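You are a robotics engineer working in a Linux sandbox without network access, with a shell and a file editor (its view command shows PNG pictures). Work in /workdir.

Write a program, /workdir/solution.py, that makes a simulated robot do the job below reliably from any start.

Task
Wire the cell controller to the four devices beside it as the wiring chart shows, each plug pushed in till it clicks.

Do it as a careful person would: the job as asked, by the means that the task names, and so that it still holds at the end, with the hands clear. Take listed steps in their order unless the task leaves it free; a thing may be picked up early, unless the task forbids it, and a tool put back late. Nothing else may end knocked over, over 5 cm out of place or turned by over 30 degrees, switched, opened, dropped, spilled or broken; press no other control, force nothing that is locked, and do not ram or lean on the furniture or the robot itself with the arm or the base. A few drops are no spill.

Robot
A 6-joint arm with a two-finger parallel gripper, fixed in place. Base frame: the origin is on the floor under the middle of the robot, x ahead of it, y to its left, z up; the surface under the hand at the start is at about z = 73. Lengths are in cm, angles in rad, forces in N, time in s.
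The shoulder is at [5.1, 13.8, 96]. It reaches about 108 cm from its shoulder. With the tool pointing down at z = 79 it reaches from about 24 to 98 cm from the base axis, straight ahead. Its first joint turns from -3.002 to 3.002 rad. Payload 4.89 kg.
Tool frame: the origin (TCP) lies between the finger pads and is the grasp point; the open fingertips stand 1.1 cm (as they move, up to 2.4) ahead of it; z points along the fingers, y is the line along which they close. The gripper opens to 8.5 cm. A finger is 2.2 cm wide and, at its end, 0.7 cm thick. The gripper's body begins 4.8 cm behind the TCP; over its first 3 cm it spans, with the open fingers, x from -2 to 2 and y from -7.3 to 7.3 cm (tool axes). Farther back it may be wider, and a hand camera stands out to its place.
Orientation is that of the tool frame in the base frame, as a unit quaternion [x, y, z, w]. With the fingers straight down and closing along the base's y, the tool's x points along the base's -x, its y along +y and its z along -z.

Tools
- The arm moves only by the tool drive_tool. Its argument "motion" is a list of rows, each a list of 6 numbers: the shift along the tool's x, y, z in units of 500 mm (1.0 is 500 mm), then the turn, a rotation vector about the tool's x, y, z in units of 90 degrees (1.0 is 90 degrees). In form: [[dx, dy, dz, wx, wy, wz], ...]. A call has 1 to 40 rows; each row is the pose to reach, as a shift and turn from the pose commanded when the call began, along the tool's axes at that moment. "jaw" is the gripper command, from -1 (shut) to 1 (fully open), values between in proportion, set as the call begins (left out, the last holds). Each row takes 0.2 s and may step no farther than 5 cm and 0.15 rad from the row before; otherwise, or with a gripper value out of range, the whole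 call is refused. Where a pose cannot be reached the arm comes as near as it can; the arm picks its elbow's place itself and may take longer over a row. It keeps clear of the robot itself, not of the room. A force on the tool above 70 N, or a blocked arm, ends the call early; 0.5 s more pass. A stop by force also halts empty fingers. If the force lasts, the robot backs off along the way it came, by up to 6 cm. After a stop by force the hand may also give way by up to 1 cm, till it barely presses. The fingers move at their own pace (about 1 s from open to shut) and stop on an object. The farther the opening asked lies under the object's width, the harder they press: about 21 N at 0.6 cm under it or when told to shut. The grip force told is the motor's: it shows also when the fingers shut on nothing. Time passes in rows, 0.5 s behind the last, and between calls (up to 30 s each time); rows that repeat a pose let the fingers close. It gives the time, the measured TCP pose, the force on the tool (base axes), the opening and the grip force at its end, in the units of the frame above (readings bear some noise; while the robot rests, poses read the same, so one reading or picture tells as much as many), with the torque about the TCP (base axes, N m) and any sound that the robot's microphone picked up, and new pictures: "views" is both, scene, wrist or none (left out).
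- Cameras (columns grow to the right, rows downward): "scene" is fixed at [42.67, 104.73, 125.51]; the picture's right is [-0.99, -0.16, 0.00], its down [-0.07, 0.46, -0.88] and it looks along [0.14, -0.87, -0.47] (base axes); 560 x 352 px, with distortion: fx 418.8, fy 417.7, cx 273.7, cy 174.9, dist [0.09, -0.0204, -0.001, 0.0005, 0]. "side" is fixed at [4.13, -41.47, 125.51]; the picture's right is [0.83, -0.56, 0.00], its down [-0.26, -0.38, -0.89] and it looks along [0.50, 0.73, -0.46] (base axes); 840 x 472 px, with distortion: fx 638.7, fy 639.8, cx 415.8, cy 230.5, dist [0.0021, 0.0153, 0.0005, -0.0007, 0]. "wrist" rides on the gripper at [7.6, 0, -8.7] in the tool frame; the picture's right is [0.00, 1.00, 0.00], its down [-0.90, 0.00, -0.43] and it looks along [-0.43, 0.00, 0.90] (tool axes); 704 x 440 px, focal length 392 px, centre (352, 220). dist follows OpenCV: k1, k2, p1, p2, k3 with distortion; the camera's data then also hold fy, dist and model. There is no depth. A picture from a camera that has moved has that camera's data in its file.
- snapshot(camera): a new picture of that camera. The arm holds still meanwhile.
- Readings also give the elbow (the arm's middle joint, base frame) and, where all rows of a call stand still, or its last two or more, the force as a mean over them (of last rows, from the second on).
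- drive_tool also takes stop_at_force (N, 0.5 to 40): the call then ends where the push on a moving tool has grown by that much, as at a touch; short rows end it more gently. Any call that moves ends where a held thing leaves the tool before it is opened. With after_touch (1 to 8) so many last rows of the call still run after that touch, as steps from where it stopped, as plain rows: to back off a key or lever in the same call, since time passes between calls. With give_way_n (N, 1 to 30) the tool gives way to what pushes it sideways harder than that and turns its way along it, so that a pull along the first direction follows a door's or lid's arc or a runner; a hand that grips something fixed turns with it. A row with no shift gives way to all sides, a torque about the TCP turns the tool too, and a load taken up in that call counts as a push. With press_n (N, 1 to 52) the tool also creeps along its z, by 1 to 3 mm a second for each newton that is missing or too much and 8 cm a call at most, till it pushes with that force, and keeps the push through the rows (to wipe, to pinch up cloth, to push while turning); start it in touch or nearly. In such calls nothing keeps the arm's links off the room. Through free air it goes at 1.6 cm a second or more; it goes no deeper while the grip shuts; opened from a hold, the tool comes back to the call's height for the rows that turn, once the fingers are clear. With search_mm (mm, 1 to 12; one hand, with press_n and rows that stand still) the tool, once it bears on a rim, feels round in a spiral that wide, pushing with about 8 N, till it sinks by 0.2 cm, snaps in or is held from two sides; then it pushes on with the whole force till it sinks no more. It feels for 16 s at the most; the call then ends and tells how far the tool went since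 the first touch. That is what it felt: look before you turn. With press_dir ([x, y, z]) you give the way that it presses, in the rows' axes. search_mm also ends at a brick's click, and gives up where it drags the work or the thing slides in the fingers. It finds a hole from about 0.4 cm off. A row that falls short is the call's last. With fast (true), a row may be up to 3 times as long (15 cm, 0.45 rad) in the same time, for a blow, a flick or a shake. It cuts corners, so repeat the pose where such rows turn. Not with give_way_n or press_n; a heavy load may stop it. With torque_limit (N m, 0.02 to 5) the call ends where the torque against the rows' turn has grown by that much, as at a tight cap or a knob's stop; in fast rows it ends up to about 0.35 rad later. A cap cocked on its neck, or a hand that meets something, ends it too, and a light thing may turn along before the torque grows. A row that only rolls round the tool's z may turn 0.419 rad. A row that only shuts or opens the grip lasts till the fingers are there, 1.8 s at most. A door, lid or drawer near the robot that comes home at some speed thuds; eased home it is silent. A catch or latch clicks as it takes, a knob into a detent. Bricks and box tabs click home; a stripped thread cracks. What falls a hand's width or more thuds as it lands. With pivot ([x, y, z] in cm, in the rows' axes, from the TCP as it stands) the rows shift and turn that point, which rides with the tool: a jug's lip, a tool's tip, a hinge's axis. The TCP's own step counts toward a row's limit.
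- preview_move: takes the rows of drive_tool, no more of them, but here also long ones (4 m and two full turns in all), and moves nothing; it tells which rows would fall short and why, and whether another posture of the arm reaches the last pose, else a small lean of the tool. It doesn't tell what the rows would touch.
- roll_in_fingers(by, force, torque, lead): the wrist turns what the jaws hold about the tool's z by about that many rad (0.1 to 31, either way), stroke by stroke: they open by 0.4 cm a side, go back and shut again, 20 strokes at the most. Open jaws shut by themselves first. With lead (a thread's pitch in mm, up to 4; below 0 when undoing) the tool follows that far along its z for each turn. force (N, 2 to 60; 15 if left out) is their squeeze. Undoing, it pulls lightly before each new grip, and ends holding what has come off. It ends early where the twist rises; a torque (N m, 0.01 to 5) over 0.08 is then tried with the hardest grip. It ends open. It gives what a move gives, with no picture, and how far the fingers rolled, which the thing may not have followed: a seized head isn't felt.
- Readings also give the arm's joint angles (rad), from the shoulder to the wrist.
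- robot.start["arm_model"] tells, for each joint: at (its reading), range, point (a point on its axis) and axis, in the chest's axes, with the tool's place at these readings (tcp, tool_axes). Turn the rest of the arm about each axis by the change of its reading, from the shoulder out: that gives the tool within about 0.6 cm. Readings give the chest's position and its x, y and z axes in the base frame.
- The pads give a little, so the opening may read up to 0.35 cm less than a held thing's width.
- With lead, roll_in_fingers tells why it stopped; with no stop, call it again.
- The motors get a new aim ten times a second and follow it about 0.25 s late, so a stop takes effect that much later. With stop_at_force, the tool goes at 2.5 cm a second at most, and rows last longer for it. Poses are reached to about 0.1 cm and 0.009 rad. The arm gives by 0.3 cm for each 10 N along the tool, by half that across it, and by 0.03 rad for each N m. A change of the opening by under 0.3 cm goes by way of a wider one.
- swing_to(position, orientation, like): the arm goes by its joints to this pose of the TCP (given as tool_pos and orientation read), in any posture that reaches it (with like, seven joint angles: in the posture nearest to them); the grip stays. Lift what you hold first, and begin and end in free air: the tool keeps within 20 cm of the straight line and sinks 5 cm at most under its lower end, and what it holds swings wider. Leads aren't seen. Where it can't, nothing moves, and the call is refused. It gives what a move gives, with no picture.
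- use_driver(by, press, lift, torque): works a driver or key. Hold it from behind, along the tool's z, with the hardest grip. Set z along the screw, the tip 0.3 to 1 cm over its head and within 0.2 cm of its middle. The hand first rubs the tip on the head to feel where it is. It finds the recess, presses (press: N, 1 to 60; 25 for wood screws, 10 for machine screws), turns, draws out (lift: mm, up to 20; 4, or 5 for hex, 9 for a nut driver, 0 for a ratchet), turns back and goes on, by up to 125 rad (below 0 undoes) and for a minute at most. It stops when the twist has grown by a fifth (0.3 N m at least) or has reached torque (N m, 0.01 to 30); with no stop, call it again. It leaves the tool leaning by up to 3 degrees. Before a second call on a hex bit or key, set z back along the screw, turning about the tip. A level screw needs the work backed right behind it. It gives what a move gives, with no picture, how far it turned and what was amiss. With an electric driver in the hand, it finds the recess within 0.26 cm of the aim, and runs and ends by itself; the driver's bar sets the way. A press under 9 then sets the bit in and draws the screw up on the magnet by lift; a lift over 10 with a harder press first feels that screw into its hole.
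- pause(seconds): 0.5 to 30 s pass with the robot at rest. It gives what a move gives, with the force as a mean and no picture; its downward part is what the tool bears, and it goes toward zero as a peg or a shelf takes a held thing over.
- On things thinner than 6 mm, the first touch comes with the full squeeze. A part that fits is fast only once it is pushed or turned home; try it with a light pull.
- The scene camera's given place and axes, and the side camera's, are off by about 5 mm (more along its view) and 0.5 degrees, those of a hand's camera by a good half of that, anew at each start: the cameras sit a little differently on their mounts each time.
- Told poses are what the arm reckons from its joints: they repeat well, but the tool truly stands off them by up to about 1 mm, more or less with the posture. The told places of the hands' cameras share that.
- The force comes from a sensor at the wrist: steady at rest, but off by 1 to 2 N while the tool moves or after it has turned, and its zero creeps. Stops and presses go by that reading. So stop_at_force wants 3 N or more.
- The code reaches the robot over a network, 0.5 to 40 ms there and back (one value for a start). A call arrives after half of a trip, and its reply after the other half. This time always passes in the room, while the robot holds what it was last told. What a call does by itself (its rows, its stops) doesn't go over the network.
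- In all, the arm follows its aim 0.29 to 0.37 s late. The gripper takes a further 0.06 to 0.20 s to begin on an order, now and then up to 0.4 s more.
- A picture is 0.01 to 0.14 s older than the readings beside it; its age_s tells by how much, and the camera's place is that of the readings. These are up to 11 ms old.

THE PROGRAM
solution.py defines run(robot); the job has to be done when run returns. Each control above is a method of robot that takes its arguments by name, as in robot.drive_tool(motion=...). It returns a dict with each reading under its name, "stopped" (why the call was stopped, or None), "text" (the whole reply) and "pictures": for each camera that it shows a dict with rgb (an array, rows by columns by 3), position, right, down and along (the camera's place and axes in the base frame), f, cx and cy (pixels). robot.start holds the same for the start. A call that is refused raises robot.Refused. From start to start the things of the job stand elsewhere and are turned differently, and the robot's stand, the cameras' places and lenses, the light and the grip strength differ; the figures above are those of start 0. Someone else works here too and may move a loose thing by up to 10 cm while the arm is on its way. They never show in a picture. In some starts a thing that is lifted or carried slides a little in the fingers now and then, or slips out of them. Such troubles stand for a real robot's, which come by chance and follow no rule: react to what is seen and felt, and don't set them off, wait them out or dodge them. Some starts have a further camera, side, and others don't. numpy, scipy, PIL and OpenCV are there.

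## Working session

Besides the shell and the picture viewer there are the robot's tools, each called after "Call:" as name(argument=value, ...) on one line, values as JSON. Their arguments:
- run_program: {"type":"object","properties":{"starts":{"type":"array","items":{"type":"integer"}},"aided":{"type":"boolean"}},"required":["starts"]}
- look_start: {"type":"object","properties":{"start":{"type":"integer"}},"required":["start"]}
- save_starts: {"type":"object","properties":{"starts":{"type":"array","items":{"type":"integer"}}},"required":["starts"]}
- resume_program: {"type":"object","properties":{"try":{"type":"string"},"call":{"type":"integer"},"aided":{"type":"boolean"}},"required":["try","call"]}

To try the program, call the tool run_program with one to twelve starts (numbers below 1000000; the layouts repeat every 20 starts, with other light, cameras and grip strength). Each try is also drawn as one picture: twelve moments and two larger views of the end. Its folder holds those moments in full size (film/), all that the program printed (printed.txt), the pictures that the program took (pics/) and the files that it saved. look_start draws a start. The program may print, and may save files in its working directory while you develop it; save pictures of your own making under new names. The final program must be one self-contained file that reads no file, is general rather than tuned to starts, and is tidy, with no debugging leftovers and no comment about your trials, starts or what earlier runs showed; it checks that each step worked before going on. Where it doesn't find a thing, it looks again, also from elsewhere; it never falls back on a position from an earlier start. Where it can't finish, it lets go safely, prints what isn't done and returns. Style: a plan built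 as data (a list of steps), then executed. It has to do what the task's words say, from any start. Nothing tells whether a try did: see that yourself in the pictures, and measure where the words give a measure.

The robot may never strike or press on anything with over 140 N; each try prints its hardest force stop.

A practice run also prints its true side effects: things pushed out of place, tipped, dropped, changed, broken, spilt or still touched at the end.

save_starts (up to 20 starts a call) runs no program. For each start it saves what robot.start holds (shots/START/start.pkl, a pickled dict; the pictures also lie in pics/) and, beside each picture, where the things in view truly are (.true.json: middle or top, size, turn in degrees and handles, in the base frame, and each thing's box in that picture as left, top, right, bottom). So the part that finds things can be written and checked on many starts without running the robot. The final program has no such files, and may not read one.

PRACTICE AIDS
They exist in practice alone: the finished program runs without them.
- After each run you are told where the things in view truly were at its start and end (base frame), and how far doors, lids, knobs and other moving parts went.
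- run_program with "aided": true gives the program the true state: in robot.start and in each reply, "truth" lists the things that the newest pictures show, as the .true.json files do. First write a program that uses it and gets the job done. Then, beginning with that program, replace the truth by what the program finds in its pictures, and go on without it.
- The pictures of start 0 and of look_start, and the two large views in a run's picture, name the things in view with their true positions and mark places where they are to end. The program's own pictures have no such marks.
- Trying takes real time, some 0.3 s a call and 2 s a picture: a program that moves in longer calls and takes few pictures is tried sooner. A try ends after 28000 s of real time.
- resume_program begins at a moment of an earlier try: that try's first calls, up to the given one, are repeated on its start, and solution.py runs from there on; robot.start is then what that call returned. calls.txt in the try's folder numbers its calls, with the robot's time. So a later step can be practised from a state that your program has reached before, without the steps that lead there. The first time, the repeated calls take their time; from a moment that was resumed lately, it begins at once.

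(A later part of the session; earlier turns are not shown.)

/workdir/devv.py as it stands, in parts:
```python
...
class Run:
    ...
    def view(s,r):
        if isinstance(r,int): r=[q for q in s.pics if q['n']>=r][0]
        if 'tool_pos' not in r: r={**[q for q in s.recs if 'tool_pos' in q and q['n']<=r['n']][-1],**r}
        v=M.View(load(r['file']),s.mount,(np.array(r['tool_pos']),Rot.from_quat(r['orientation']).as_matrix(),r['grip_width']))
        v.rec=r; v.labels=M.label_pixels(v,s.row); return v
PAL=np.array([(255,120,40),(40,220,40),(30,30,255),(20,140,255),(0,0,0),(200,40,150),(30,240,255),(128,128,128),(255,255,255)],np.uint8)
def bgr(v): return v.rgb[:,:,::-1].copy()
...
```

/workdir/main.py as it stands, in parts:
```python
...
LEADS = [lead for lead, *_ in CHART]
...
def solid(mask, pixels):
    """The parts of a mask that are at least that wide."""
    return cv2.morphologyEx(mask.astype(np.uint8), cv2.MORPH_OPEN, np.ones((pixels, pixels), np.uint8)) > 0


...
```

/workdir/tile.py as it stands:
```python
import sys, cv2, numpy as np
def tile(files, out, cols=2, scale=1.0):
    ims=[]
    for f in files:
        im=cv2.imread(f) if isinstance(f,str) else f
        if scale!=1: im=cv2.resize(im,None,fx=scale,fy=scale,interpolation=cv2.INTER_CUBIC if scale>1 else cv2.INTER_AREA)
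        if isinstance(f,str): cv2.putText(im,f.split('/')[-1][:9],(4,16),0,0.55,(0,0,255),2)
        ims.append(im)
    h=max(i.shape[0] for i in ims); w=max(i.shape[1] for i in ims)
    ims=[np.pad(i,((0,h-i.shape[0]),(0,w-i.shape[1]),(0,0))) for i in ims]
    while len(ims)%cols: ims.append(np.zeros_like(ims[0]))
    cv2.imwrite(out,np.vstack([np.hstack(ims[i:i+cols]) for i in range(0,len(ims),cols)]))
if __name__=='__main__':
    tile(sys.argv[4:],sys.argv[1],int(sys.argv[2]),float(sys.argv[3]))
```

```bash
cd /workdir && cat src/45_grips.py src/48_plan.py src/90_run.py exp_dev.py exp_w.py
```

```text
# ---------------------------------------------------------------- grips

FINGER_HALF_WIDTH = 1.1
TILT = deg(14)      # lets the knuckles pass the housings when a plug is pushed home


@dataclass
class Grip:
    """The fingers come down at `landing`, counted from the tip, and push cables aside on their way from there.
    If the landing is raised they come down shut and spread over the plug."""
    use: str            # "wire" the plug, "shift" it to a better place, or "pull" it out by its cable
    tip: np.ndarray     # between the fingertips
    yaw: float
    tilt: float
    opening: float
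    cost: float = 0.0
    landing: np.ndarray = field(default_factory=lambda: np.zeros(3))
    draw: np.ndarray = field(default_factory=lambda: np.zeros(3))   # the level move that frees the held plug

    def axes(self):
        return hand(self.yaw, self.tilt)

    @property
    def first_opening(self):
        return 0.0 if self.landing[2] > 0 else self.opening

    def pose(self, offset=0.0, back=0.0):
        return self.tip + offset - (fingertip(0) + back) * self.axes[:, 2], self.axes


@functools.cache
def hand_points(opening):
    fingers = np.concatenate([fill(*b) for b in finger_boxes(opening)])
    return np.concatenate([fingers, fingers * [1, -1, 1], fill((-4, -4, -25), (4, 4, -6.6), 2),
                           fill((4, -4.5, -12), (10, 4.5, -7), 2)])


def hand_fits(row, seated, position, axes, opening):
    """Whether the hand stays clear of the housings, the chart behind them and the seated plugs."""
    points = row.local(hand_points(opening) @ axes.T + position)
    boxes = [housing_box(row, housing) for housing in HOUSINGS] + [((6, -99, 0), (99, 99, 99))]
    boxes += [(row.local(plug.centre) - BODY - [0.7, 0, 0], row.local(plug.centre) + BODY) for plug in seated]
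    return not any(np.all((points > np.subtract(low, 0.2)) & (points < np.add(high, 0.2)), 1).any()
                   for low, high in boxes)


def crowding(points, tip, axes, opening, firmness=0.7):
    """The cost of how deep things, each 0.2 cm round a point, reach into the way of fingers that come down:
    3 for a graze, 40 for a pinch. Firmness weighs what stands higher than the fingertips."""
    x, y, z = ((points - tip) @ axes).T
    depth = np.minimum(np.minimum(FINGER_HALF_WIDTH - np.abs(x), opening / 2 + 0.75 - np.abs(y)) + 0.2,
                       firmness * (0.2 - z))
    deepest = np.partition(np.r_[depth, [-9] * 3], -3)[-3]
    return np.interp(deepest, [-0.3, 0.05, 0.3, 0.55, 1.0], [0, 0.6, 3, 14, 40])


class GripFinder:
    """Ways to take a plug that lies among cables and other plugs."""

    def __init__(self, row, plug, cables, neighbours, fits):
        self.row, self.plug, self.cables, self.fits = row, plug, cables, fits
        parts = np.r_[fill(0.1 - BODY, BODY - 0.1, 0.3), fill((-2.2, -0.15, 0), (2.5, 0.15, 0.15), 0.3)]
        self.solids = np.concatenate([np.zeros((0, 3))] + [other.world(parts) for other in neighbours])

    def crowding(self, tip, axes, opening):
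        return crowding(self.cables, tip, axes, opening) + self.blocking(tip, axes, opening)

    def blocking(self, tip, axes, opening):
        return crowding(self.solids, tip, axes, opening, 3)

    def crowding_at(self, centre, yaw):
        """The crowding that the plug would have there, around its body and its tip."""
        axes, tip = hand(yaw, TILT), centre - 0.3 * UP
        return self.crowding(tip - 0.3 * heading(yaw), axes, 3) + 0.2 * self.crowding(tip + 1.8 * heading(yaw), axes, 0)

    def headings(self, yaw):
        return [y for y in (yaw, yaw + np.pi) if abs(wrap(y - self.row.yaw)) < deg(105)]

    def at(self, use, point, yaw, tilt, opening, floor, cost):
        """The grip with the least tilt that fits, as a list of one or none."""
        for tilt in np.arange(tilt, deg(43), deg(4)):
            grip = Grip(use, np.r_[point[:2], floor + FINGER_HALF_WIDTH * np.sin(tilt)], yaw, tilt, opening, cost)
            if self.fits(grip):
                return [grip]
        return []

    def approaches(self, grip, top):
        """The grip taken straight down, by sliding along the plug, and by spreading over its top."""
        tip, axes, opening = grip.tip, grip.axes, grip.opening
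        ahead, aside = heading(grip.yaw), heading(grip.yaw + np.pi / 2)
        cost = grip.cost + self.blocking(tip, axes, opening)
        yield replace(grip, cost=cost + crowding(self.cables, tip, axes, opening))
        for slide in (-2.8, -2.1, -1.4, -0.7, 0.7, 1.4, 2.1, 2.8, 3.5, 4.2):
            extra = self.crowding(tip + slide * ahead, axes, opening) + self.blocking(tip + slide / 2 * ahead, axes, opening)
            yield replace(grip, landing=slide * ahead, cost=cost + extra + 1 + 0.6 * abs(slide))
        rise = (top + 0.1 + FINGER_HALF_WIDTH * np.sin(grip.tilt) - tip[2]) * UP
        missed = self.cables[(self.cables - tip - rise) @ axes[:, 2] > 0.1]
        cost += 2 + 0.5 * crowding(missed, tip, axes, opening)
        for u, v in itertools.product((-1.2, 0, 1.2), np.arange(-2.8, 2.9, 0.4)):
            landing = u * ahead + v * aside + rise
            yield replace(grip, landing=landing, cost=cost + self.crowding(tip + landing, axes, 0) + 0.6 * np.hypot(u, v))

    def on_body(self, use, alongs, least_tilt):
        """Grips along the plug. Skewed fingers turn the plug as they shut, and pass the housings better."""
        plug, table = self.plug, self.row.origin[2]
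        top = plug.world(CORNERS * BODY)[:, 2].max()
        spans = ((2.7, 0), (2.2, 0), (2.8, deg(12)), (3.2, deg(22)))
        for along, (opening, skew), lean, lift, yaw in itertools.product(alongs, spans, (0, deg(12)), (0, 0.25),
                                                                         self.headings(plug.yaw)):
            if use == "wire" and yaw != plug.yaw:
                continue
            point = plug.world([along, 0, 0])
            cost = abs(along + 0.3) + abs(2.7 - opening) + 2 * lean + 2 * lift + 8 * skew + (0 if use == "wire" else 7)
            yaw -= skew * np.sign(wrap(yaw - self.row.yaw))
            for grip in self.at(use, point, yaw, least_tilt + lean, opening, max(point[2] - 0.5, table + 0.2) + lift, cost):
                for option in self.approaches(grip, top):
                    yield self.with_draw(option, along)

    def with_draw(self, grip, along):
        """The held plug goes to where the fingers came down, and back from there till its tip is uncovered."""
        plug, front = self.plug, BODY[0] + TIP[KIND[self.plug.lead]]
        grip.draw = grip.landing * [1, 1, 0]
        u, v, height = plug.local(self.cables - grip.draw).T
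        above = np.sort(u[(u > along) & (u < front + 0.3) & (np.abs(v) < 1.0) & (height > 0.2)])
        if len(above) > 2:
            grip.draw = grip.draw - (front + 0.6 - above[1]) * heading(plug.yaw)
            grip.cost += 0.3 * (front + 0.6 - above[1])
        if self.row.local(plug.world([front, 0, 0]) + grip.draw)[0] > -0.3 and grip.draw @ heading(self.row.yaw) > 0:
            grip.cost += 50
        return grip

    def on_cable(self, cable, clear):
        """Grips close behind the plug, to draw it a little way back or aside."""
        for k in range(2, min(len(cable) - 2, 12)):
            if clear[k - 1:k + 2].min() < 0.5:
                continue
            toward = unit((cable[k - 2] - cable[k + 2]) * [1, 1, 0])
            floor = max(cable[k, 2] - 0.8, self.row.origin[2] + 0.05)
            for yaw in self.headings(np.arctan2(toward[1], toward[0])):
                for grip in self.at("pull", cable[k], yaw, deg(4), 1.4, floor, 10 + 0.2 * k):
                    extra, grip.draw = min(self.draws(grip, toward), key=lambda pair: pair[0])
                    grip.cost += extra
                    yield from self.approaches(grip, cable[k, 2] + 0.5)

    def draws(self, grip, toward):
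        """Level moves of a held cable, with their costs."""
        for back, aside in itertools.product((2.5, 4, 6), (0, -2.5, 2.5)):
            draw = aside * np.cross(UP, toward) - back * toward
            lands = self.plug.centre + 0.85 * draw
            x = self.row.local(lands)[0]
            cost = 0.15 * np.linalg.norm(draw) + max(x + 6.5, 0, -20 - x) + 0.1 * self.crowding_at(lands, self.plug.yaw)
            cost += 0.15 * max(self.crowding(grip.tip + share * draw, grip.axes, 0.5) for share in (0.5, 1))
            yield cost + (0 if self.fits(replace(grip, tip=grip.tip + draw)) else 99), draw

    def best(self, least_tilt, cable, clear, failed):
        """The cheapest grip that the hand can take, keeping away from the failed ones."""
        def cost(grip):
            return grip.cost + 5 * sum(np.linalg.norm(grip.tip - other.tip) < 0.9
                                       and np.linalg.norm(grip.landing - other.landing) < 0.9 for other in failed)

        found = []
        for least_cost, grips in ((0, self.on_body("wire", (-0.3, 0.0, -0.7, -1.1), least_tilt)),
                                  (7, self.on_body("shift", (-1.9, -0.3, 0.7, 1.3, 1.9), deg(6))),
                                  (10, self.on_cable(cable, clear))):
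            if not found or min(map(cost, found)) > least_cost:
                fitting = (grip for grip in sorted(grips, key=cost)
                           if self.fits(replace(grip, tip=grip.tip + grip.landing, opening=grip.first_opening)))
                found += itertools.islice(fitting, 1)
        return min(found, key=cost, default=None)

    def pinned(self):
        """Whether a cable lies across the plug's own, close behind it."""
        u, v, height = self.plug.local(self.cables).T
        return np.sum((u < 0) & (u > -9) & (np.abs(v) < 1 - 0.2 * u) & (height > -0.2)) > 5


# ---------------------------------------------------------------- the order of work

@dataclass
class Step:
    action: str             # a method of Job
    socket: tuple = None    # the socket whose plug it is about


def arch(row, lead):
    """Where a lead will run once it is wired, in the row frame: straight out of its sockets, then together."""
    a, b = (row.local(row.socket(*socket))[1] for socket in ENDS[lead])
    depth = np.sqrt(15.2 ** 2 - ((b - a) / 2) ** 2)
    half = [(0, 0), (-6, 0), (-6 - 0.55 * depth, 0.2), (-6 - depth, 0.42)]
    corners = half + [(x, 1 - s) for x, s in half[::-1]]
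    return np.concatenate([np.linspace(p, q, 16) for p, q in itertools.pairwise(corners)]) * [1, b - a] + [0, a]


def stub(row, socket):
    """Where a cable leaves a socket, in the row frame."""
    return np.c_[np.linspace(0, -9.5, 20), np.full(20, row.local(row.socket(*socket))[1])]


def harm(row, path, place):
    """The cost of a cable on that path to a loose plug there: up to 1 where the fingers can push it aside,
    up to 3 where the seated plug is in their way."""
    x, y = row.local(place)[:2]
    distance = np.hypot(*(path - [x, y]).T).min()
    spread, reach, weight = (np.interp(-x, [4.5, 7, 15], values)
                             for values in ([0.3, 0.4, 0.9], [2.7, 2.2, 2.2], [3, 1, 1]))
    return weight * (0.5 - 0.5 * np.tanh((distance - reach) / (2 * spread)))


def order_leads(row, loose, burdens):
    """The order of the leads that takes those on top first and lays the fewest cables over loose plugs."""
    leads = [lead for lead in LEADS if any(socket in loose for socket in ENDS[lead])]
    before = {(a, b): burdens[a][b] + sum(harm(row, arch(row, a), loose[s].centre) for s in ENDS[b] if s in loose)
              for a, b in itertools.permutations(leads, 2)}
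    return min(itertools.permutations(leads), key=lambda order: sum(before[p] for p in itertools.combinations(order, 2)))


def order_ends(row, loose, lead):
    """The lead's empty sockets; first that whose plug leaves the other one free and where it is."""
    def cost(socket):
        plug, twin = loose[socket].centre, loose[OTHER_END[socket]].centre
        forward, left, _ = row.local(row.socket(*socket)) - row.local(plug)
        away = left * np.sign(row.local(plug)[1] - row.local(twin)[1])
        return 2 * harm(row, stub(row, socket), twin) + 0.1 * max(forward - away, 0) + 0.02 * abs(away - 12)

    ends = [socket for socket in ENDS[lead] if socket in loose]
    return sorted(ends, key=cost) if len(ends) > 1 else ends


def free_spot(finder, near, paths):
    """Where to lay the plug down: near a place, clear now and of the cables to come. The stiff cable
    lets it stay better back or forth than aside."""
    row = finder.row
    x, y = row.local(near)[:2]
    spots = row.world([[np.clip(x + dx, -18, -4.5), min(y + dy, 38), BODY[2]]
                       for dx in np.arange(-6, 6.1) for dy in np.arange(-6, 6.1, 0.5)])

    def cost(spot):
        along, aside, _ = np.abs((spot - near) @ finder.plug.axes)
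        return (0.3 * finder.crowding_at(spot, finder.plug.yaw) + 0.08 * along + 0.2 * aside
                + sum(weight * harm(row, path, spot) for path, weight in paths))

    return min(spots, key=cost)


def run(robot):
    job = Job(robot)
    try:
        job.survey()
        job.scan()
        while plan := job.make_plan():
            job.execute(plan[0])
    except Trouble as trouble:
        print(trouble)
    for socket in sorted(set(LEAD_OF) - job.seated):
        print(f"not done: the {LEAD_OF[socket]} lead in {' '.join(socket)}")
import traceback
OUT = []; CNT = Counter()
def _wrap(name):
    f = getattr(Job, name)
    def g(self, *a, **k):
        spy = self.robot; old = spy.tag
        spy.tag = (LEAD_OF[a[0]] + " " + name if name in ("connect", "park", "reseat") else name if name in ("scan", "check", "search", "survey") else (old.split() or [""])[0] + " " + name)
        if name in ("connect", "park"): spy.act = name
        try:
            out = f(self, *a, **k)
            if name == "survey": spy.note(row=[self.row.origin, self.row.yaw, self.row.offsets], mount=self.arm.mount)
            if name == "choose_grip":
                p = a[1]; spy.note(grip=vars(out), plug=vars(p), socket=a[0], seated=list(self.seated), neighbours=[vars(q) for q in a[2]], spot=self.spot, act=spy.act)
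                q = self.row.local(p.centre)
                OUT.append(f"{spy.n} {spy.act} {p.lead} {a[0][1]} {q[0]:.1f},{q[1]:.1f} {np.degrees(wrap(p.yaw - self.row.yaw)):.0f} m{p.match:.2f} {out.use} a{p.local(out.tip)[0]:.1f} t{np.degrees(out.tilt):.0f} o{out.opening} L{(out.landing @ p.axes).round(1)} d{np.linalg.norm(out.draw):.1f} c{out.cost:.1f} {'pinned' * int(self.pinned)}")
                CNT[(out.use if spy.act == "connect" else "park") + ("-spread" if out.landing[2] else "-slide" if out.landing.any() else "")] += 1
            if name == "take" and self.held is not None: spy.note(held=vars(self.held))
            return out
        except Trouble as t:
            if not hasattr(t, "seen"): t.seen = 1; spy.note(trouble=str(t)); OUT.append(f"{spy.n} ! {t}"); print(spy.n, end=" ! ")
            raise
        finally:
            spy.tag = old
    setattr(Job, name, g)
for _n in "survey scan search inspect choose_grip take carry enter push_home let_go connect check park reseat".split():
    if hasattr(Job, _n): _wrap(_n)
_run = run
def run(robot):
    spy = Spy(robot)
    try: _run(spy)
    except Exception: traceback.print_exc(file=__import__("sys").stdout)
    print("END real", round(time.time() - spy.t0), "calls", spy.n, dict(CNT))
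    open("steps.txt", "w").write("\n".join(OUT) + "\n")
def relay(job, spy, lead):
    row, arm = job.row, job.arm
    k = LEADS.index(lead)
    seen = np.concatenate([row.local(v.hit(np.argwhere(solid(v.labels == k, 2))[:, ::-1], row.origin + 0.2 * UP)) for v in job.overview])
    plugs = [job.loose[s] for s in ENDS[lead]]
    far = np.min([np.linalg.norm(seen - row.local(p.centre), axis=1) for p in plugs], 0)
    ok = (seen[:, 0] > -31.3) & (far < 24)
    apex = seen[ok][np.argsort(far[ok])[-15]]
    spy.tag = "apex"
    views = [job.see_from_above(apex[0], apex[1] + aside, tilt, d) for aside, tilt, d in ((8, -8, 25), (0, 8, 27), (-8, -8, 25))]
    cables = find_cables(views, row, row.world(apex), plugs)
    own = cables[lead]; others = np.concatenate([c for l, c in cables.items() if l != lead])
    own = own[row.local(own)[:, 0] > -31.5]
    best = None
    for p in own[::3]:
        d = np.linalg.norm(own - p, axis=1); near = own[d < 0.9]
        if len(near) < 8: continue
        t = np.linalg.svd((near - near.mean(0))[:, :2])[2][0]; yaw = np.arctan2(t[1], t[0])
        for y in (yaw, yaw + np.pi):
            if abs(wrap(y - row.yaw)) > deg(100): continue
            g = Grip("pull", np.r_[p[:2], max(p[2] - 0.8, row.origin[2] + 0.05)], y, 0.0, 1.4)
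            g.cost = 0.5 * np.linalg.norm(row.local(p) - apex) + crowding(np.r_[others, own[d > 2.2]], g.tip, g.axes, 1.4)
            if (best is None or g.cost < best.cost) and arm.reaches(*g.pose()): best = g
    g = best; print(lead, apex.round(1), row.local(g.tip).round(1), round(np.degrees(wrap(g.yaw - row.yaw))), round(g.cost, 1))
    spy.tag = "lift"
    job.see(g.pose(back=10), g.pose(back=5), opening=1.4)
    arm.move(g.pose(), step=1, stop_at_force=6, rest=1)
    arm.move(opening=0, rest=2); print(" width", arm.opening, end=" F ")
    for _ in range(5):
        arm.shift(6 * UP, step=1.0, views="scene"); print(np.linalg.norm(arm.force).round(1), end=" ")
    arm.move(rest=5, views="scene")
    mid = row.local(np.mean([p.centre for p in plugs], 0)); here = row.local(g.tip)
    # which side of the grip the left plug hangs on decides the turn
    yaw = row.yaw + np.sign(wrap(g.yaw - row.yaw) if abs(wrap(g.yaw - row.yaw)) > deg(45) else apex[1] - here[1] + 1e-3) * np.pi / 2
    def at(x, z): return Grip("pull", row.world([x, mid[1], z]), yaw, 0.0, 1.4).pose()
    spy.tag = "lay"
    arm.move(at(-6, 30), step=1.5, rest=5, views="scene")
    arm.move(at(-7, 22), step=1, views="scene")
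    arm.move(at(-14, 13), step=1, views="scene")
    arm.move(at(-26, 2), at(-27.5, 0.3), step=1, views="scene"); print(" width", arm.opening)
    arm.move(opening=1.4, rest=2); arm.shift(10 * UP, step=2)

def run(robot):
    spy = Spy(robot); job = Job(spy)
    job.survey(); spy.note(row=[job.row.origin, job.row.yaw, job.row.offsets], mount=job.arm.mount)
    def scan():
        spy.tag = "scan"; job.overview = job.sweep(-20, (-33, -11, 11, 33), 0, 38); job.map_plugs()
    scan()
    for lead in ("black", "blue", "yellow", "red", "orange"):
        try: relay(job, spy, lead)
        except Exception as e: print(lead, repr(e)); job.let_go()
        scan()
```

```bash
cd /workdir && cat src_v3/40_clutter.py; cat devv.py exp_log.py film.py t_bur.py; sed -n 1,60p src/25_row.py
```

```text
# ---------------------------------------------------------------- cables

CABLE_STEP = 0.5


def trace_cable(plug, views, row, steps=30):
    """Points along the cable behind a plug, as far as it can be followed, and how clearly each shows."""
    own = LEADS.index(plug.lead)
    maps = [cv2.GaussianBlur(np.float32(v.labels == own) - np.float32(v.labels == TABLE), (0, 0), 1.5) for v in views]
    bends = np.array(list(itertools.product(deg([-21, -14, -7, 0, 7, 14, 21]), deg([-12, -5, 0, 5, 12]))))
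    paths = plug.world([[[-BODY[0] - RELIEF, 0, 0]]])
    angles, gains = np.array([[plug.yaw + np.pi, -plug.axes[2, 0]]]), np.ones((1, 1))
    scores = np.zeros(1)
    for _ in range(steps):
        yaw, pitch = np.moveaxis(angles[:, None] + bends, -1, 0)
        ends = paths[:, None, -1] + CABLE_STEP * np.stack(
            [np.cos(yaw) * np.cos(pitch), np.sin(yaw) * np.cos(pitch), np.sin(pitch)], -1)
        ends[..., 2] = np.maximum(ends[..., 2], row.origin[2] + 0.15)
        shown = np.array([view.sample(image, ends) for view, image in zip(views, maps)])
        gain = 0.7 * shown.mean(0) + 0.3 * np.minimum(shown.min(0), 0.5) / 0.5
        total = scores[:, None] + gain - 1.5 * np.sum(bends ** 2, 1) - 0.2 * pitch ** 2
        order = np.argsort(-total.ravel())
        firsts = np.unique(np.round(ends.reshape(-1, 3)[order] / 0.1), axis=0, return_index=True)[1]
        path, bend = np.unravel_index(order[np.sort(firsts)[:80]], total.shape)
        paths = np.concatenate([paths[path], ends[path, bend][:, None]], 1)
        gains = np.c_[gains[path], gain[path, bend]]
        angles, scores = np.c_[yaw[path, bend], pitch[path, bend]], total[path, bend]
    end = np.argmax(np.cumsum(gains[0] - 0.1)) + 1
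    return paths[0, :end], gains[0, :end]


def find_cables(views, row, plug, cable, neighbours):
    """Points along the middles of the cables near a plug, other than its own: where no view shows the table,
    and the views agree on a lead better than they do just above, below and beside."""
    told = [view.labels for view in views]
    views = without(views, plug.lead, [np.r_[a + 0.22 * CORNERS, b + 0.22 * CORNERS] for a, b in itertools.pairwise(cable)])
    for known in [plug, *neighbours]:
        views = without(without(views, known.lead, solids_of([known])), "black", solids_of([known])[2:])
    tables = [np.uint8(~grow(view.labels != TABLE, 1)) for view in views]
    x, y, _ = row.local(plug.centre)
    grid = np.stack(np.meshgrid(np.arange(0.2, 5.5, 0.2), np.arange(x - 13, min(x + 9, 0), 0.15),
                                np.arange(y - 10, y + 10, 0.15), indexing="ij"), -1)[..., [1, 2, 0]]
    points = row.world(grid.reshape(-1, *grid.shape[2:]))
    labels = np.array([view.sample(t, points, UNKNOWN, cv2.INTER_NEAREST) for view, t in zip(views, told)])
    empty = np.any([view.sample(t, points, 0, cv2.INTER_NEAREST) for view, t in zip(views, tables)], 0)
    found = [np.zeros((0, 3))]
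    for k in range(UNKNOWN):
        maybe = (np.sum(labels == k, 0) >= 2) & ~empty
        if maybe.any():
            score = np.zeros(maybe.shape, np.float32)
            for view in views:
                soft = cv2.GaussianBlur(np.float32(view.labels == k), (0, 0), 2)
                score[maybe] += map_coordinates(soft, view.project(points[maybe]).T[::-1], order=1)
            best = maximum_filter(score.reshape(grid.shape[:3]), (13, 5, 5)).reshape(score.shape)
            against = np.sum((labels < UNKNOWN) & (labels != k), 0) * (points[..., 2] > row.origin[2] + 1.5)
            found.append(points[maybe & (score > 0.93 * best) & (score > 1.2 + 0.6 * against)])
    return np.concatenate(found)


def burdens(views, row, plugs):
    """For each lead, the cost of moving it before each other one: that lies on it and would be dragged along,
    or it lies against one of its plugs."""
    cores = []
    for view in views:
        cores.append(np.full_like(view.labels, UNKNOWN))
        for k in range(UNKNOWN):
            cores[-1][solid(view.labels == k, 3)] = k

    def count(points):
        """How many of the points show each lead, in the nearest view."""
        seen = np.array([view.sample(core, points[None], UNKNOWN, cv2.INTER_NEAREST)[0] for view, core in zip(views, cores)])
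        nearest = np.argmin([np.linalg.norm(points - view.position, axis=1) for view in views], 0)
        return np.bincount(seen[nearest, np.arange(len(points))], minlength=TABLE)[:UNKNOWN]

    costs = {lead: np.zeros(UNKNOWN) for lead in LEADS}
    for plug in plugs:
        ways = (trace_cable(Plug(plug.lead, plug.centre, plug.axes @ turn("z", swing)), views, row, 36) for swing in (0, np.pi))
        cable = np.r_[[plug.centre], max(ways, key=lambda way: way[1].sum())[0]]
        on_top = count(np.linspace(cable[:-1], cable[1:], 5, endpoint=False).reshape(-1, 3))
        beside = count(plug.world(fill((-1.5, -1.8, 0.3), (0.9, 1.8, 0.3), 0.15)))
        costs[plug.lead] += 3 * np.clip(on_top / 2 - 0.25, 0, 1) + np.clip(beside / 20 - 0.2, 0, 1)
    return {lead: dict(zip(LEADS, cost)) for lead, cost in costs.items()}


from dev import *
from tile import tile
import main as M
from scipy.spatial.transform import Rotation as Rot
class Run:
    def __init__(s,name):
        s.recs=runlog(name); n=[r for r in s.recs if 'note' in r and 'row' in r['note']][0]['note']
        s.row=M.Row(np.array(n['row'][0]),n['row'][1],n['row'][2]); s.mount=np.array(n['mount'])
        s.pics=[r for r in s.recs if 'file' in r]
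    def view(s,r):
        if isinstance(r,int): r=[q for q in s.pics if q['n']>=r][0]
        if 'tool_pos' not in r: r={**[q for q in s.recs if 'tool_pos' in q and q['n']<=r['n']][-1],**r}
        v=M.View(load(r['file']),s.mount,(np.array(r['tool_pos']),Rot.from_quat(r['orientation']).as_matrix(),r['grip_width']))
        v.rec=r; v.labels=M.label_pixels(v,s.row); return v
PAL=np.array([(255,120,40),(40,220,40),(30,30,255),(20,140,255),(0,0,0),(200,40,150),(30,240,255),(128,128,128),(255,255,255)],np.uint8)
def bgr(v): return v.rgb[:,:,::-1].copy()
def truths(r,lead):
    T=r.get('truth') or []; T=T['things'] if isinstance(T,dict) else T; out=[]
    for t in T:
        if t['name']==lead+' plug':
            yaw=M.deg(t.get('yaw',0)+90); out.append((np.array(t['centre'])+M.heading(yaw)*(0.45-M.TIP[M.KIND[lead]]/2),yaw,t))
    return out
def draw(im,v,p,col=(255,255,255)):
    for s in M.plug_solids(p.lead):
        cv2.polylines(im,[cv2.convexHull((v.project(p.world(s))*8).astype(np.int32))],True,col,1,cv2.LINE_AA,3)
def top(R,views,z=0.7,s=7,x0=-34,x1=3,y0=-48,y1=48):
    Y,X=np.meshgrid(np.arange(y1,y0,-1/s),np.arange(x1,x0,-1/s)); P=R.row.world(np.stack([X,Y,np.full_like(X,z)],-1))
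    best=np.full(X.shape,1e9); out=np.zeros(X.shape+(3,),np.uint8)
    for v in views:
        ok=v.sample(np.float32(~M.gripper_outline(v,4)),P)>.5; d=np.where(ok,np.linalg.norm(P-v.position,axis=-1),1e9)
        m=d<best; out[m]=v.sample(bgr(v),P)[m]; best[m]=d[m]
    return out,(lambda q:np.stack([(y1-np.asarray(q)[...,1])*s,(x1-np.asarray(q)[...,0])*s],-1).astype(np.int32))
def P(d): return M.Plug(d['lead'],np.array(d['centre']),np.array(d['axes']))
def cases(runs,pat='',only=None):
    """(name,R,note,plug,close views,overview views) for each grip"""
    import re
    for run in runs:
        R=Run(run)
        for r in R.recs:
            g=r.get('note',{})
            if 'grip' in g and re.search(pat,g['grip']['use']) and (only is None or f"{run[9:]}:{r['n']}" in only):
                pics=[q for q in R.pics if q['n']<=r['n']]; k=len(pics)-3; j=k
                while j>0 and pics[j-1]['tag'].endswith('scan'): j-=1
                yield f"{run[9:]}:{r['n']}",R,g,P(g['plug']),[R.view(q) for q in pics[k:]],(lambda R=R,s=pics[j:k][-4:]:[R.view(q) for q in s]),r['n']
def show_grip(v,p,g,text,S=300):
    im=bgr(v); draw(im,v,p); A=M.hand(g['yaw'],g['tilt']); tip=np.array(g['tip']); L=np.array(g.get('landing',np.zeros(3)))
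    for t,o,col in ((tip+L,0 if L[2] else g['opening'],(255,255,0)),(tip,g['opening'],(255,0,255))):
        for s in (-1,1):
            q=t+np.array([[a,s*(o/2+b),0] for a,b in ((-1.1,0),(1.1,0),(1.1,.75),(-1.1,.75))])@A.T
            cv2.polylines(im,[v.project(q).astype(np.int32)],True,col,1,cv2.LINE_AA)
    cv2.arrowedLine(im,*[tuple(v.project(x).astype(int).tolist()) for x in (tip,tip+np.array(g['draw']))],(255,0,255),1,cv2.LINE_AA)
    c=v.project(p.centre).astype(int); x0=np.clip(c[0]-120,0,464); y0=np.clip(c[1]-140,0,200); im=cv2.resize(im[y0:y0+240,x0:x0+240],(S,S))
    for c,w in (((255,255,255),3),((0,0,0),1)): cv2.putText(im,text,(3,S-8),0,.48,c,w)
    return im
import json, time
LOG = open("log.jsonl", "w")
class Spy:
    """dev only: logs every call, with the truth."""
    def __init__(s, robot):
        s.r = robot; s.start = robot.start; s.Refused = robot.Refused; s.n = 0; s.tag = ""; s.truth = []; s.t0 = time.time()
    def __getattr__(s, name):
        f = getattr(s.r, name)
        def call(**kw):
            r = f(**kw); s.n += 1
            if r.get("truth") is not None and r.get("pictures"): s.truth = r["truth"]
            rec = {k: v for k, v in r.items() if k not in ("pictures", "text") and not k.startswith(("chest", "joints allow", "elbow"))}
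            rec.update(n=s.n, call=name, tag=s.tag, real=round(time.time() - s.t0, 1), kw={k: (len(v) if k == "motion" else v) for k, v in kw.items()},
                       cams={c: [float(v) for v in p["position"]] for c, p in (r.get("pictures") or {}).items()})
            LOG.write(json.dumps(rec, default=lambda o: np.asarray(o).tolist()) + "\n"); LOG.flush()
            return r
        return call
    def note(s, **kw):
        LOG.write(json.dumps(dict(note=kw, n=s.n), default=lambda o: np.asarray(o).tolist()) + "\n"); LOG.flush()
from devv import *
import sys
# film.py RUN [lo hi]: top views of the scans
run=sys.argv[1]; lo,hi=[int(a) for a in sys.argv[2:4]] or (0,9999); R=Run(run); groups=[]; prev=False
for q in R.pics:
    s=q['tag'].endswith('scan')
    if s and not prev: groups.append([])
    if s: groups[-1].append(q)
    prev=s
groups=[g for g in groups if lo<=g[0]['n']<=hi][:12]; ims=[]
for g in groups:
    im,_=top(R,[R.view(q) for q in g[:8]],s=7,x0=-36,x1=1)
    cv2.putText(im,str(g[0]['n']),(4,250),0,.6,(255,255,255),2); ims.append(im)
tile(ims,'v/a.png',2); print([g[0]['n'] for g in groups])
from devv import *
import sys,time
from multiprocessing import Pool
def f(s):
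    R=Run(glob.glob(f'runs/01[12]_start{s}')[0][5:]); V=[R.view(q) for q in R.pics if q['tag']=='scan']
    if len(sys.argv)>1: V+=[R.view(q) for q in R.pics if q['tag']=='low']
    t=time.time(); T=M.TableMap(V,R.row); B={a:T.lying_on(a) for a in M.LEADS}
    im=np.full(T.table.shape+(3,),128,np.uint8); im[T.table]=255
    for k,l in enumerate(M.LEADS): im[T.masks[l]]=PAL[k]
    return im[::-1,::-1][:,50:900],f"{s} {time.time()-t:.0f}s "+' '.join(f"{b[:3]}/{a[:3]}={B[a][b]}" for a in M.LEADS for b in B[a] if B[a][b])
with Pool(2) as p: o=p.map(f,[60,61,62,63,65,66,67,68,69,70,71,72,73,75,76,77,78,79])
print('\n'.join(x[1] for x in o)); tile([o[i][0] for i in (0,2,5,7,9,13)],'v/a.png',2)
# ---------------------------------------------------------------- the row of housings

@dataclass
class Row:
    origin: np.ndarray
    yaw: float
    offsets: dict       # housing -> y of its middle

    @property
    def axes(self):
        return turn("z", self.yaw)

    def world(self, local):
        return np.asarray(local, float) @ self.axes.T + self.origin

    def local(self, world):
        return (np.asarray(world, float) - self.origin) @ self.axes

    def socket(self, housing, name):
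        return self.world([0.0, self.offsets[housing] + socket_offsets(housing)[name], SOCKET_HEIGHT])

    def sockets(self):
        return [(housing, name) for housing in self.offsets for name in HOUSINGS[housing][4]]


def socket_offsets(housing):
    pitch, names = HOUSINGS[housing][3:]
    return {name: pitch * ((len(names) - 1) / 2 - k) for k, name in enumerate(names)}


def socket_layers(u, v, kind, blur):
    """What a socket's picture is made of, over the plane of its face: hole, bezel and its outline."""
    radius = np.hypot(u, v)
    a, b = HOLE[kind]
    hole = np.maximum(np.abs(u) - a, np.abs(v) - b) if kind == "data" else radius - a
    return np.stack([0.5 - 0.5 * np.tanh(hole / blur),
                     0.5 - 0.5 * np.tanh((radius - BEZEL_RADIUS) / blur),
                     np.exp(-((radius - BEZEL_RADIUS) / (1.3 * blur)) ** 2)], -1)


def spot_sockets(view, middle, yaw):
    """Sockets on a face that lies roughly through `middle`: (point, kind, score)."""
    scale, reach = 11, 13
    left = heading(yaw + np.pi / 2)
    u, v = np.meshgrid(np.arange(-45, 45, 1 / scale), np.arange(-8, 8, 1 / scale))
    points = middle + u[..., None] * left + v[..., None] * UP
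    face = view.sample(view.rgb.astype(np.float32), points)
    ku, kv = np.meshgrid(*[np.arange(-reach, reach + 1) / scale] * 2)
    window = np.hypot(ku, kv) < 1.2

    def weigh(image, weights):
        kernel = np.zeros(window.shape, np.float32)
        kernel[window] = weights
        return cv2.filter2D(image, -1, kernel)

    mean = weigh(face, 1 / window.sum())
    spread = (weigh(face ** 2, 1.0) - window.sum() * mean ** 2).sum(-1) + 40 * window.sum()
    scores = []
    for kind in HOLE:
        layers = socket_layers(ku[window], kv[window], kind, 0.09)
```

```bash
cd /workdir && cat lays.py; python lays.py 60,61,62,63,65,66,68,69 2>&1 | tail -3; ls runs | tr '\n' ' '
```

```text
from devv import *
import sys,glob
ims=[]
for s in sys.argv[1].split(','):
    R=Run(glob.glob(f'runs/01[12]_start{s}')[0][5:])
    im,_=top(R,[R.view(q) for q in R.pics if q['tag'] in('low','scan')],z=0.3,s=9,x0=-36,x1=1,y0=-46,y1=42)
    cv2.putText(im,s,(4,325),0,.7,(255,255,255),2); ims.append(im)
tile(ims,'v/a.png',2)
002_start0 003_start0 004_start0 005_start0 005_start1 005_start13 005_start18 005_start19 005_start5 006_start0 006_start1 006_start15 006_start4 007_start0 007_start9 008_start0 008_start1 008_start15 008_start19 008_start4 008_start9 009_start22 009_start23 009_start26 009_start27 009_start28 009_start30 009_start31 009_start35 010_start40 010_start41 010_start42 010_start43 010_start44 010_start46 010_start47 010_start48 010_start50 010_start55 011_start60 011_start61 011_start62 011_start63 011_start64 011_start65 011_start66 011_start67 011_start68 011_start69 012_start70 012_start71 012_start72 012_start73 012_start74 012_start75 012_start76 012_start77 012_start78 012_start79 013_start60 013_start68 013_start71 013_start73 013_start75 
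```

View /workdir/v/a.png

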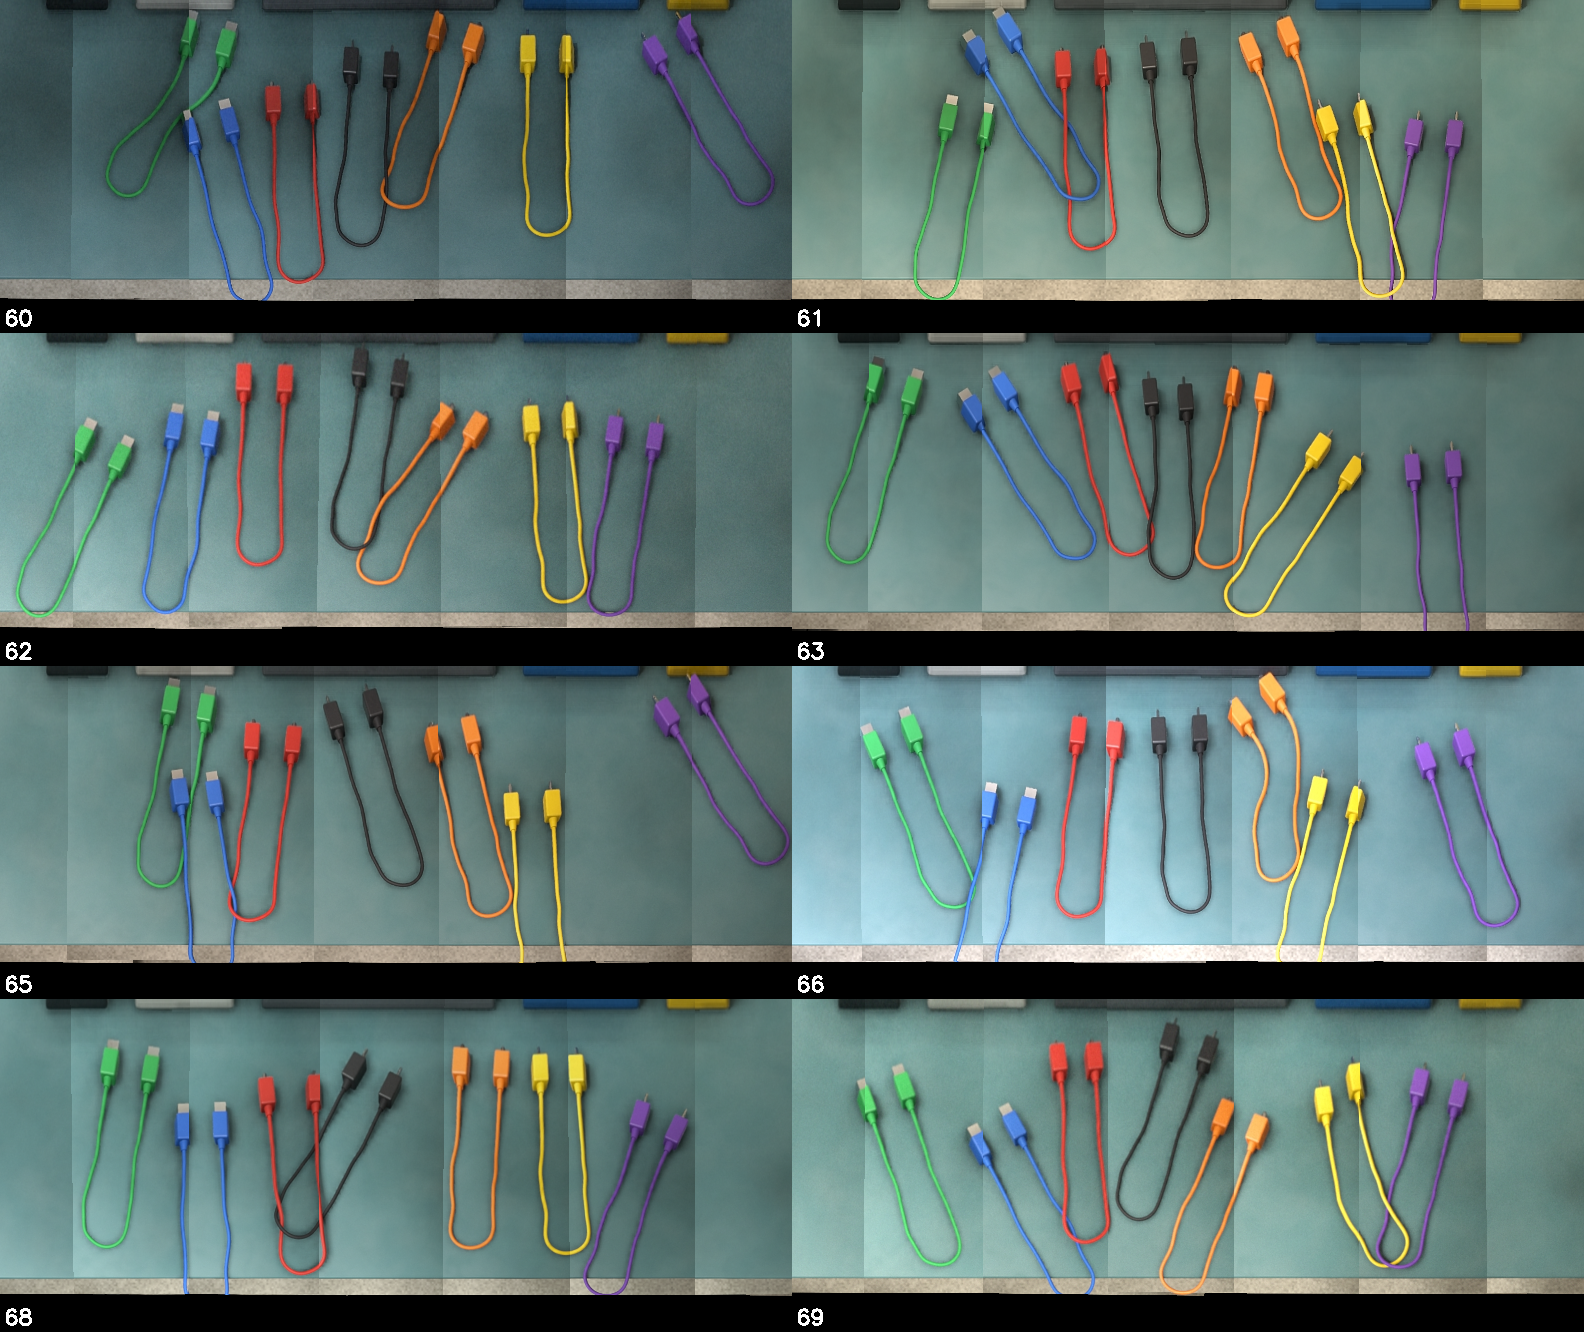

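```bash
cd /workdir && cat > t_exp.py <<'E'
from devv import *
ims=[]
for s in (66,70):
    R=Run(glob.glob(f'runs/01[12]_start{s}')[0][5:]); V=[R.view(q) for q in R.pics if q['tag']=='scan']
    print(s,len(V))
    for v in V[1:3]:
        ims+=[bgr(v),PAL[v.labels]]
tile(ims,'v/a.png',2)
for s in range(60,80):
    if s in (64,74): continue
    R=Run(glob.glob(f'runs/01[12]_start{s}')[0][5:]); V=[R.view(q) for q in R.pics if q['tag']=='scan']
    t=np.median(np.concatenate([v.rgb[v.labels==M.TABLE] for v in V]),0)
    o=[]
    for l in ('orange','yellow','blue'):
        p=np.concatenate([v.rgb[M.solid(v.labels==M.LEADS.index(l),9)] for v in V]); o.append(np.percentile(p,75,axis=0).astype(int) if len(p) else 0)
    print(s,t,*o)
E
python t_exp.py
```

```text
66 4
70 4
60 [ 75. 102. 106.] [123 100  78] [192 166  45] [ 60 100 183]
61 [109. 137. 125.] [179 139  95] [255 232  97] [ 78 126 203]
62 [101. 131. 129.] [162 129  96] [243 212  77] [ 96 141 225]
63 [ 99. 127. 122.] [152 120  86] [247 210  76] [ 87 130 208]
65 [ 97. 124. 121.] [150 117  85] [235 206  83] [ 88 126 209]
66 [140. 183. 193.] [183 152 121] [255 255 141] [105 172 255]
67 [116. 143. 134.] [219 141  96] [255 232  89] [ 92 139 222]
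68 [102. 137. 135.] [156 130  95] [230 206  73] [102 152 237]
69 [116. 152. 145.] [180 138  98] [255 243  99] [123 173 252]
70 [156. 193. 187.] [190 150 109] [255 255 130] [146 202 255]
71 [100. 129. 125.] [149 117  83] [247 220  84] [102 147 230]
72 [102. 134. 133.] [162 131  97] [242 214  81] [ 91 135 221]
73 [115. 149. 143.] [184 146 105] [255 237  85] [ 95 147 237]
75 [ 92. 115. 109.] [144 112  80] [229 192  57] [ 84 122 195]
76 [ 86. 119. 120.] [124 104  77] [216 190  54] [ 75 122 211]
77 [ 86. 126. 133.] [143 104  82] [200 190  65] [ 76 130 224]
78 [117. 118. 101.] [159 100  64] [255 196  64] [122 132 183]
79 [115. 152. 154.] [154 126  96] [255 249 113] [100 153 247]
```

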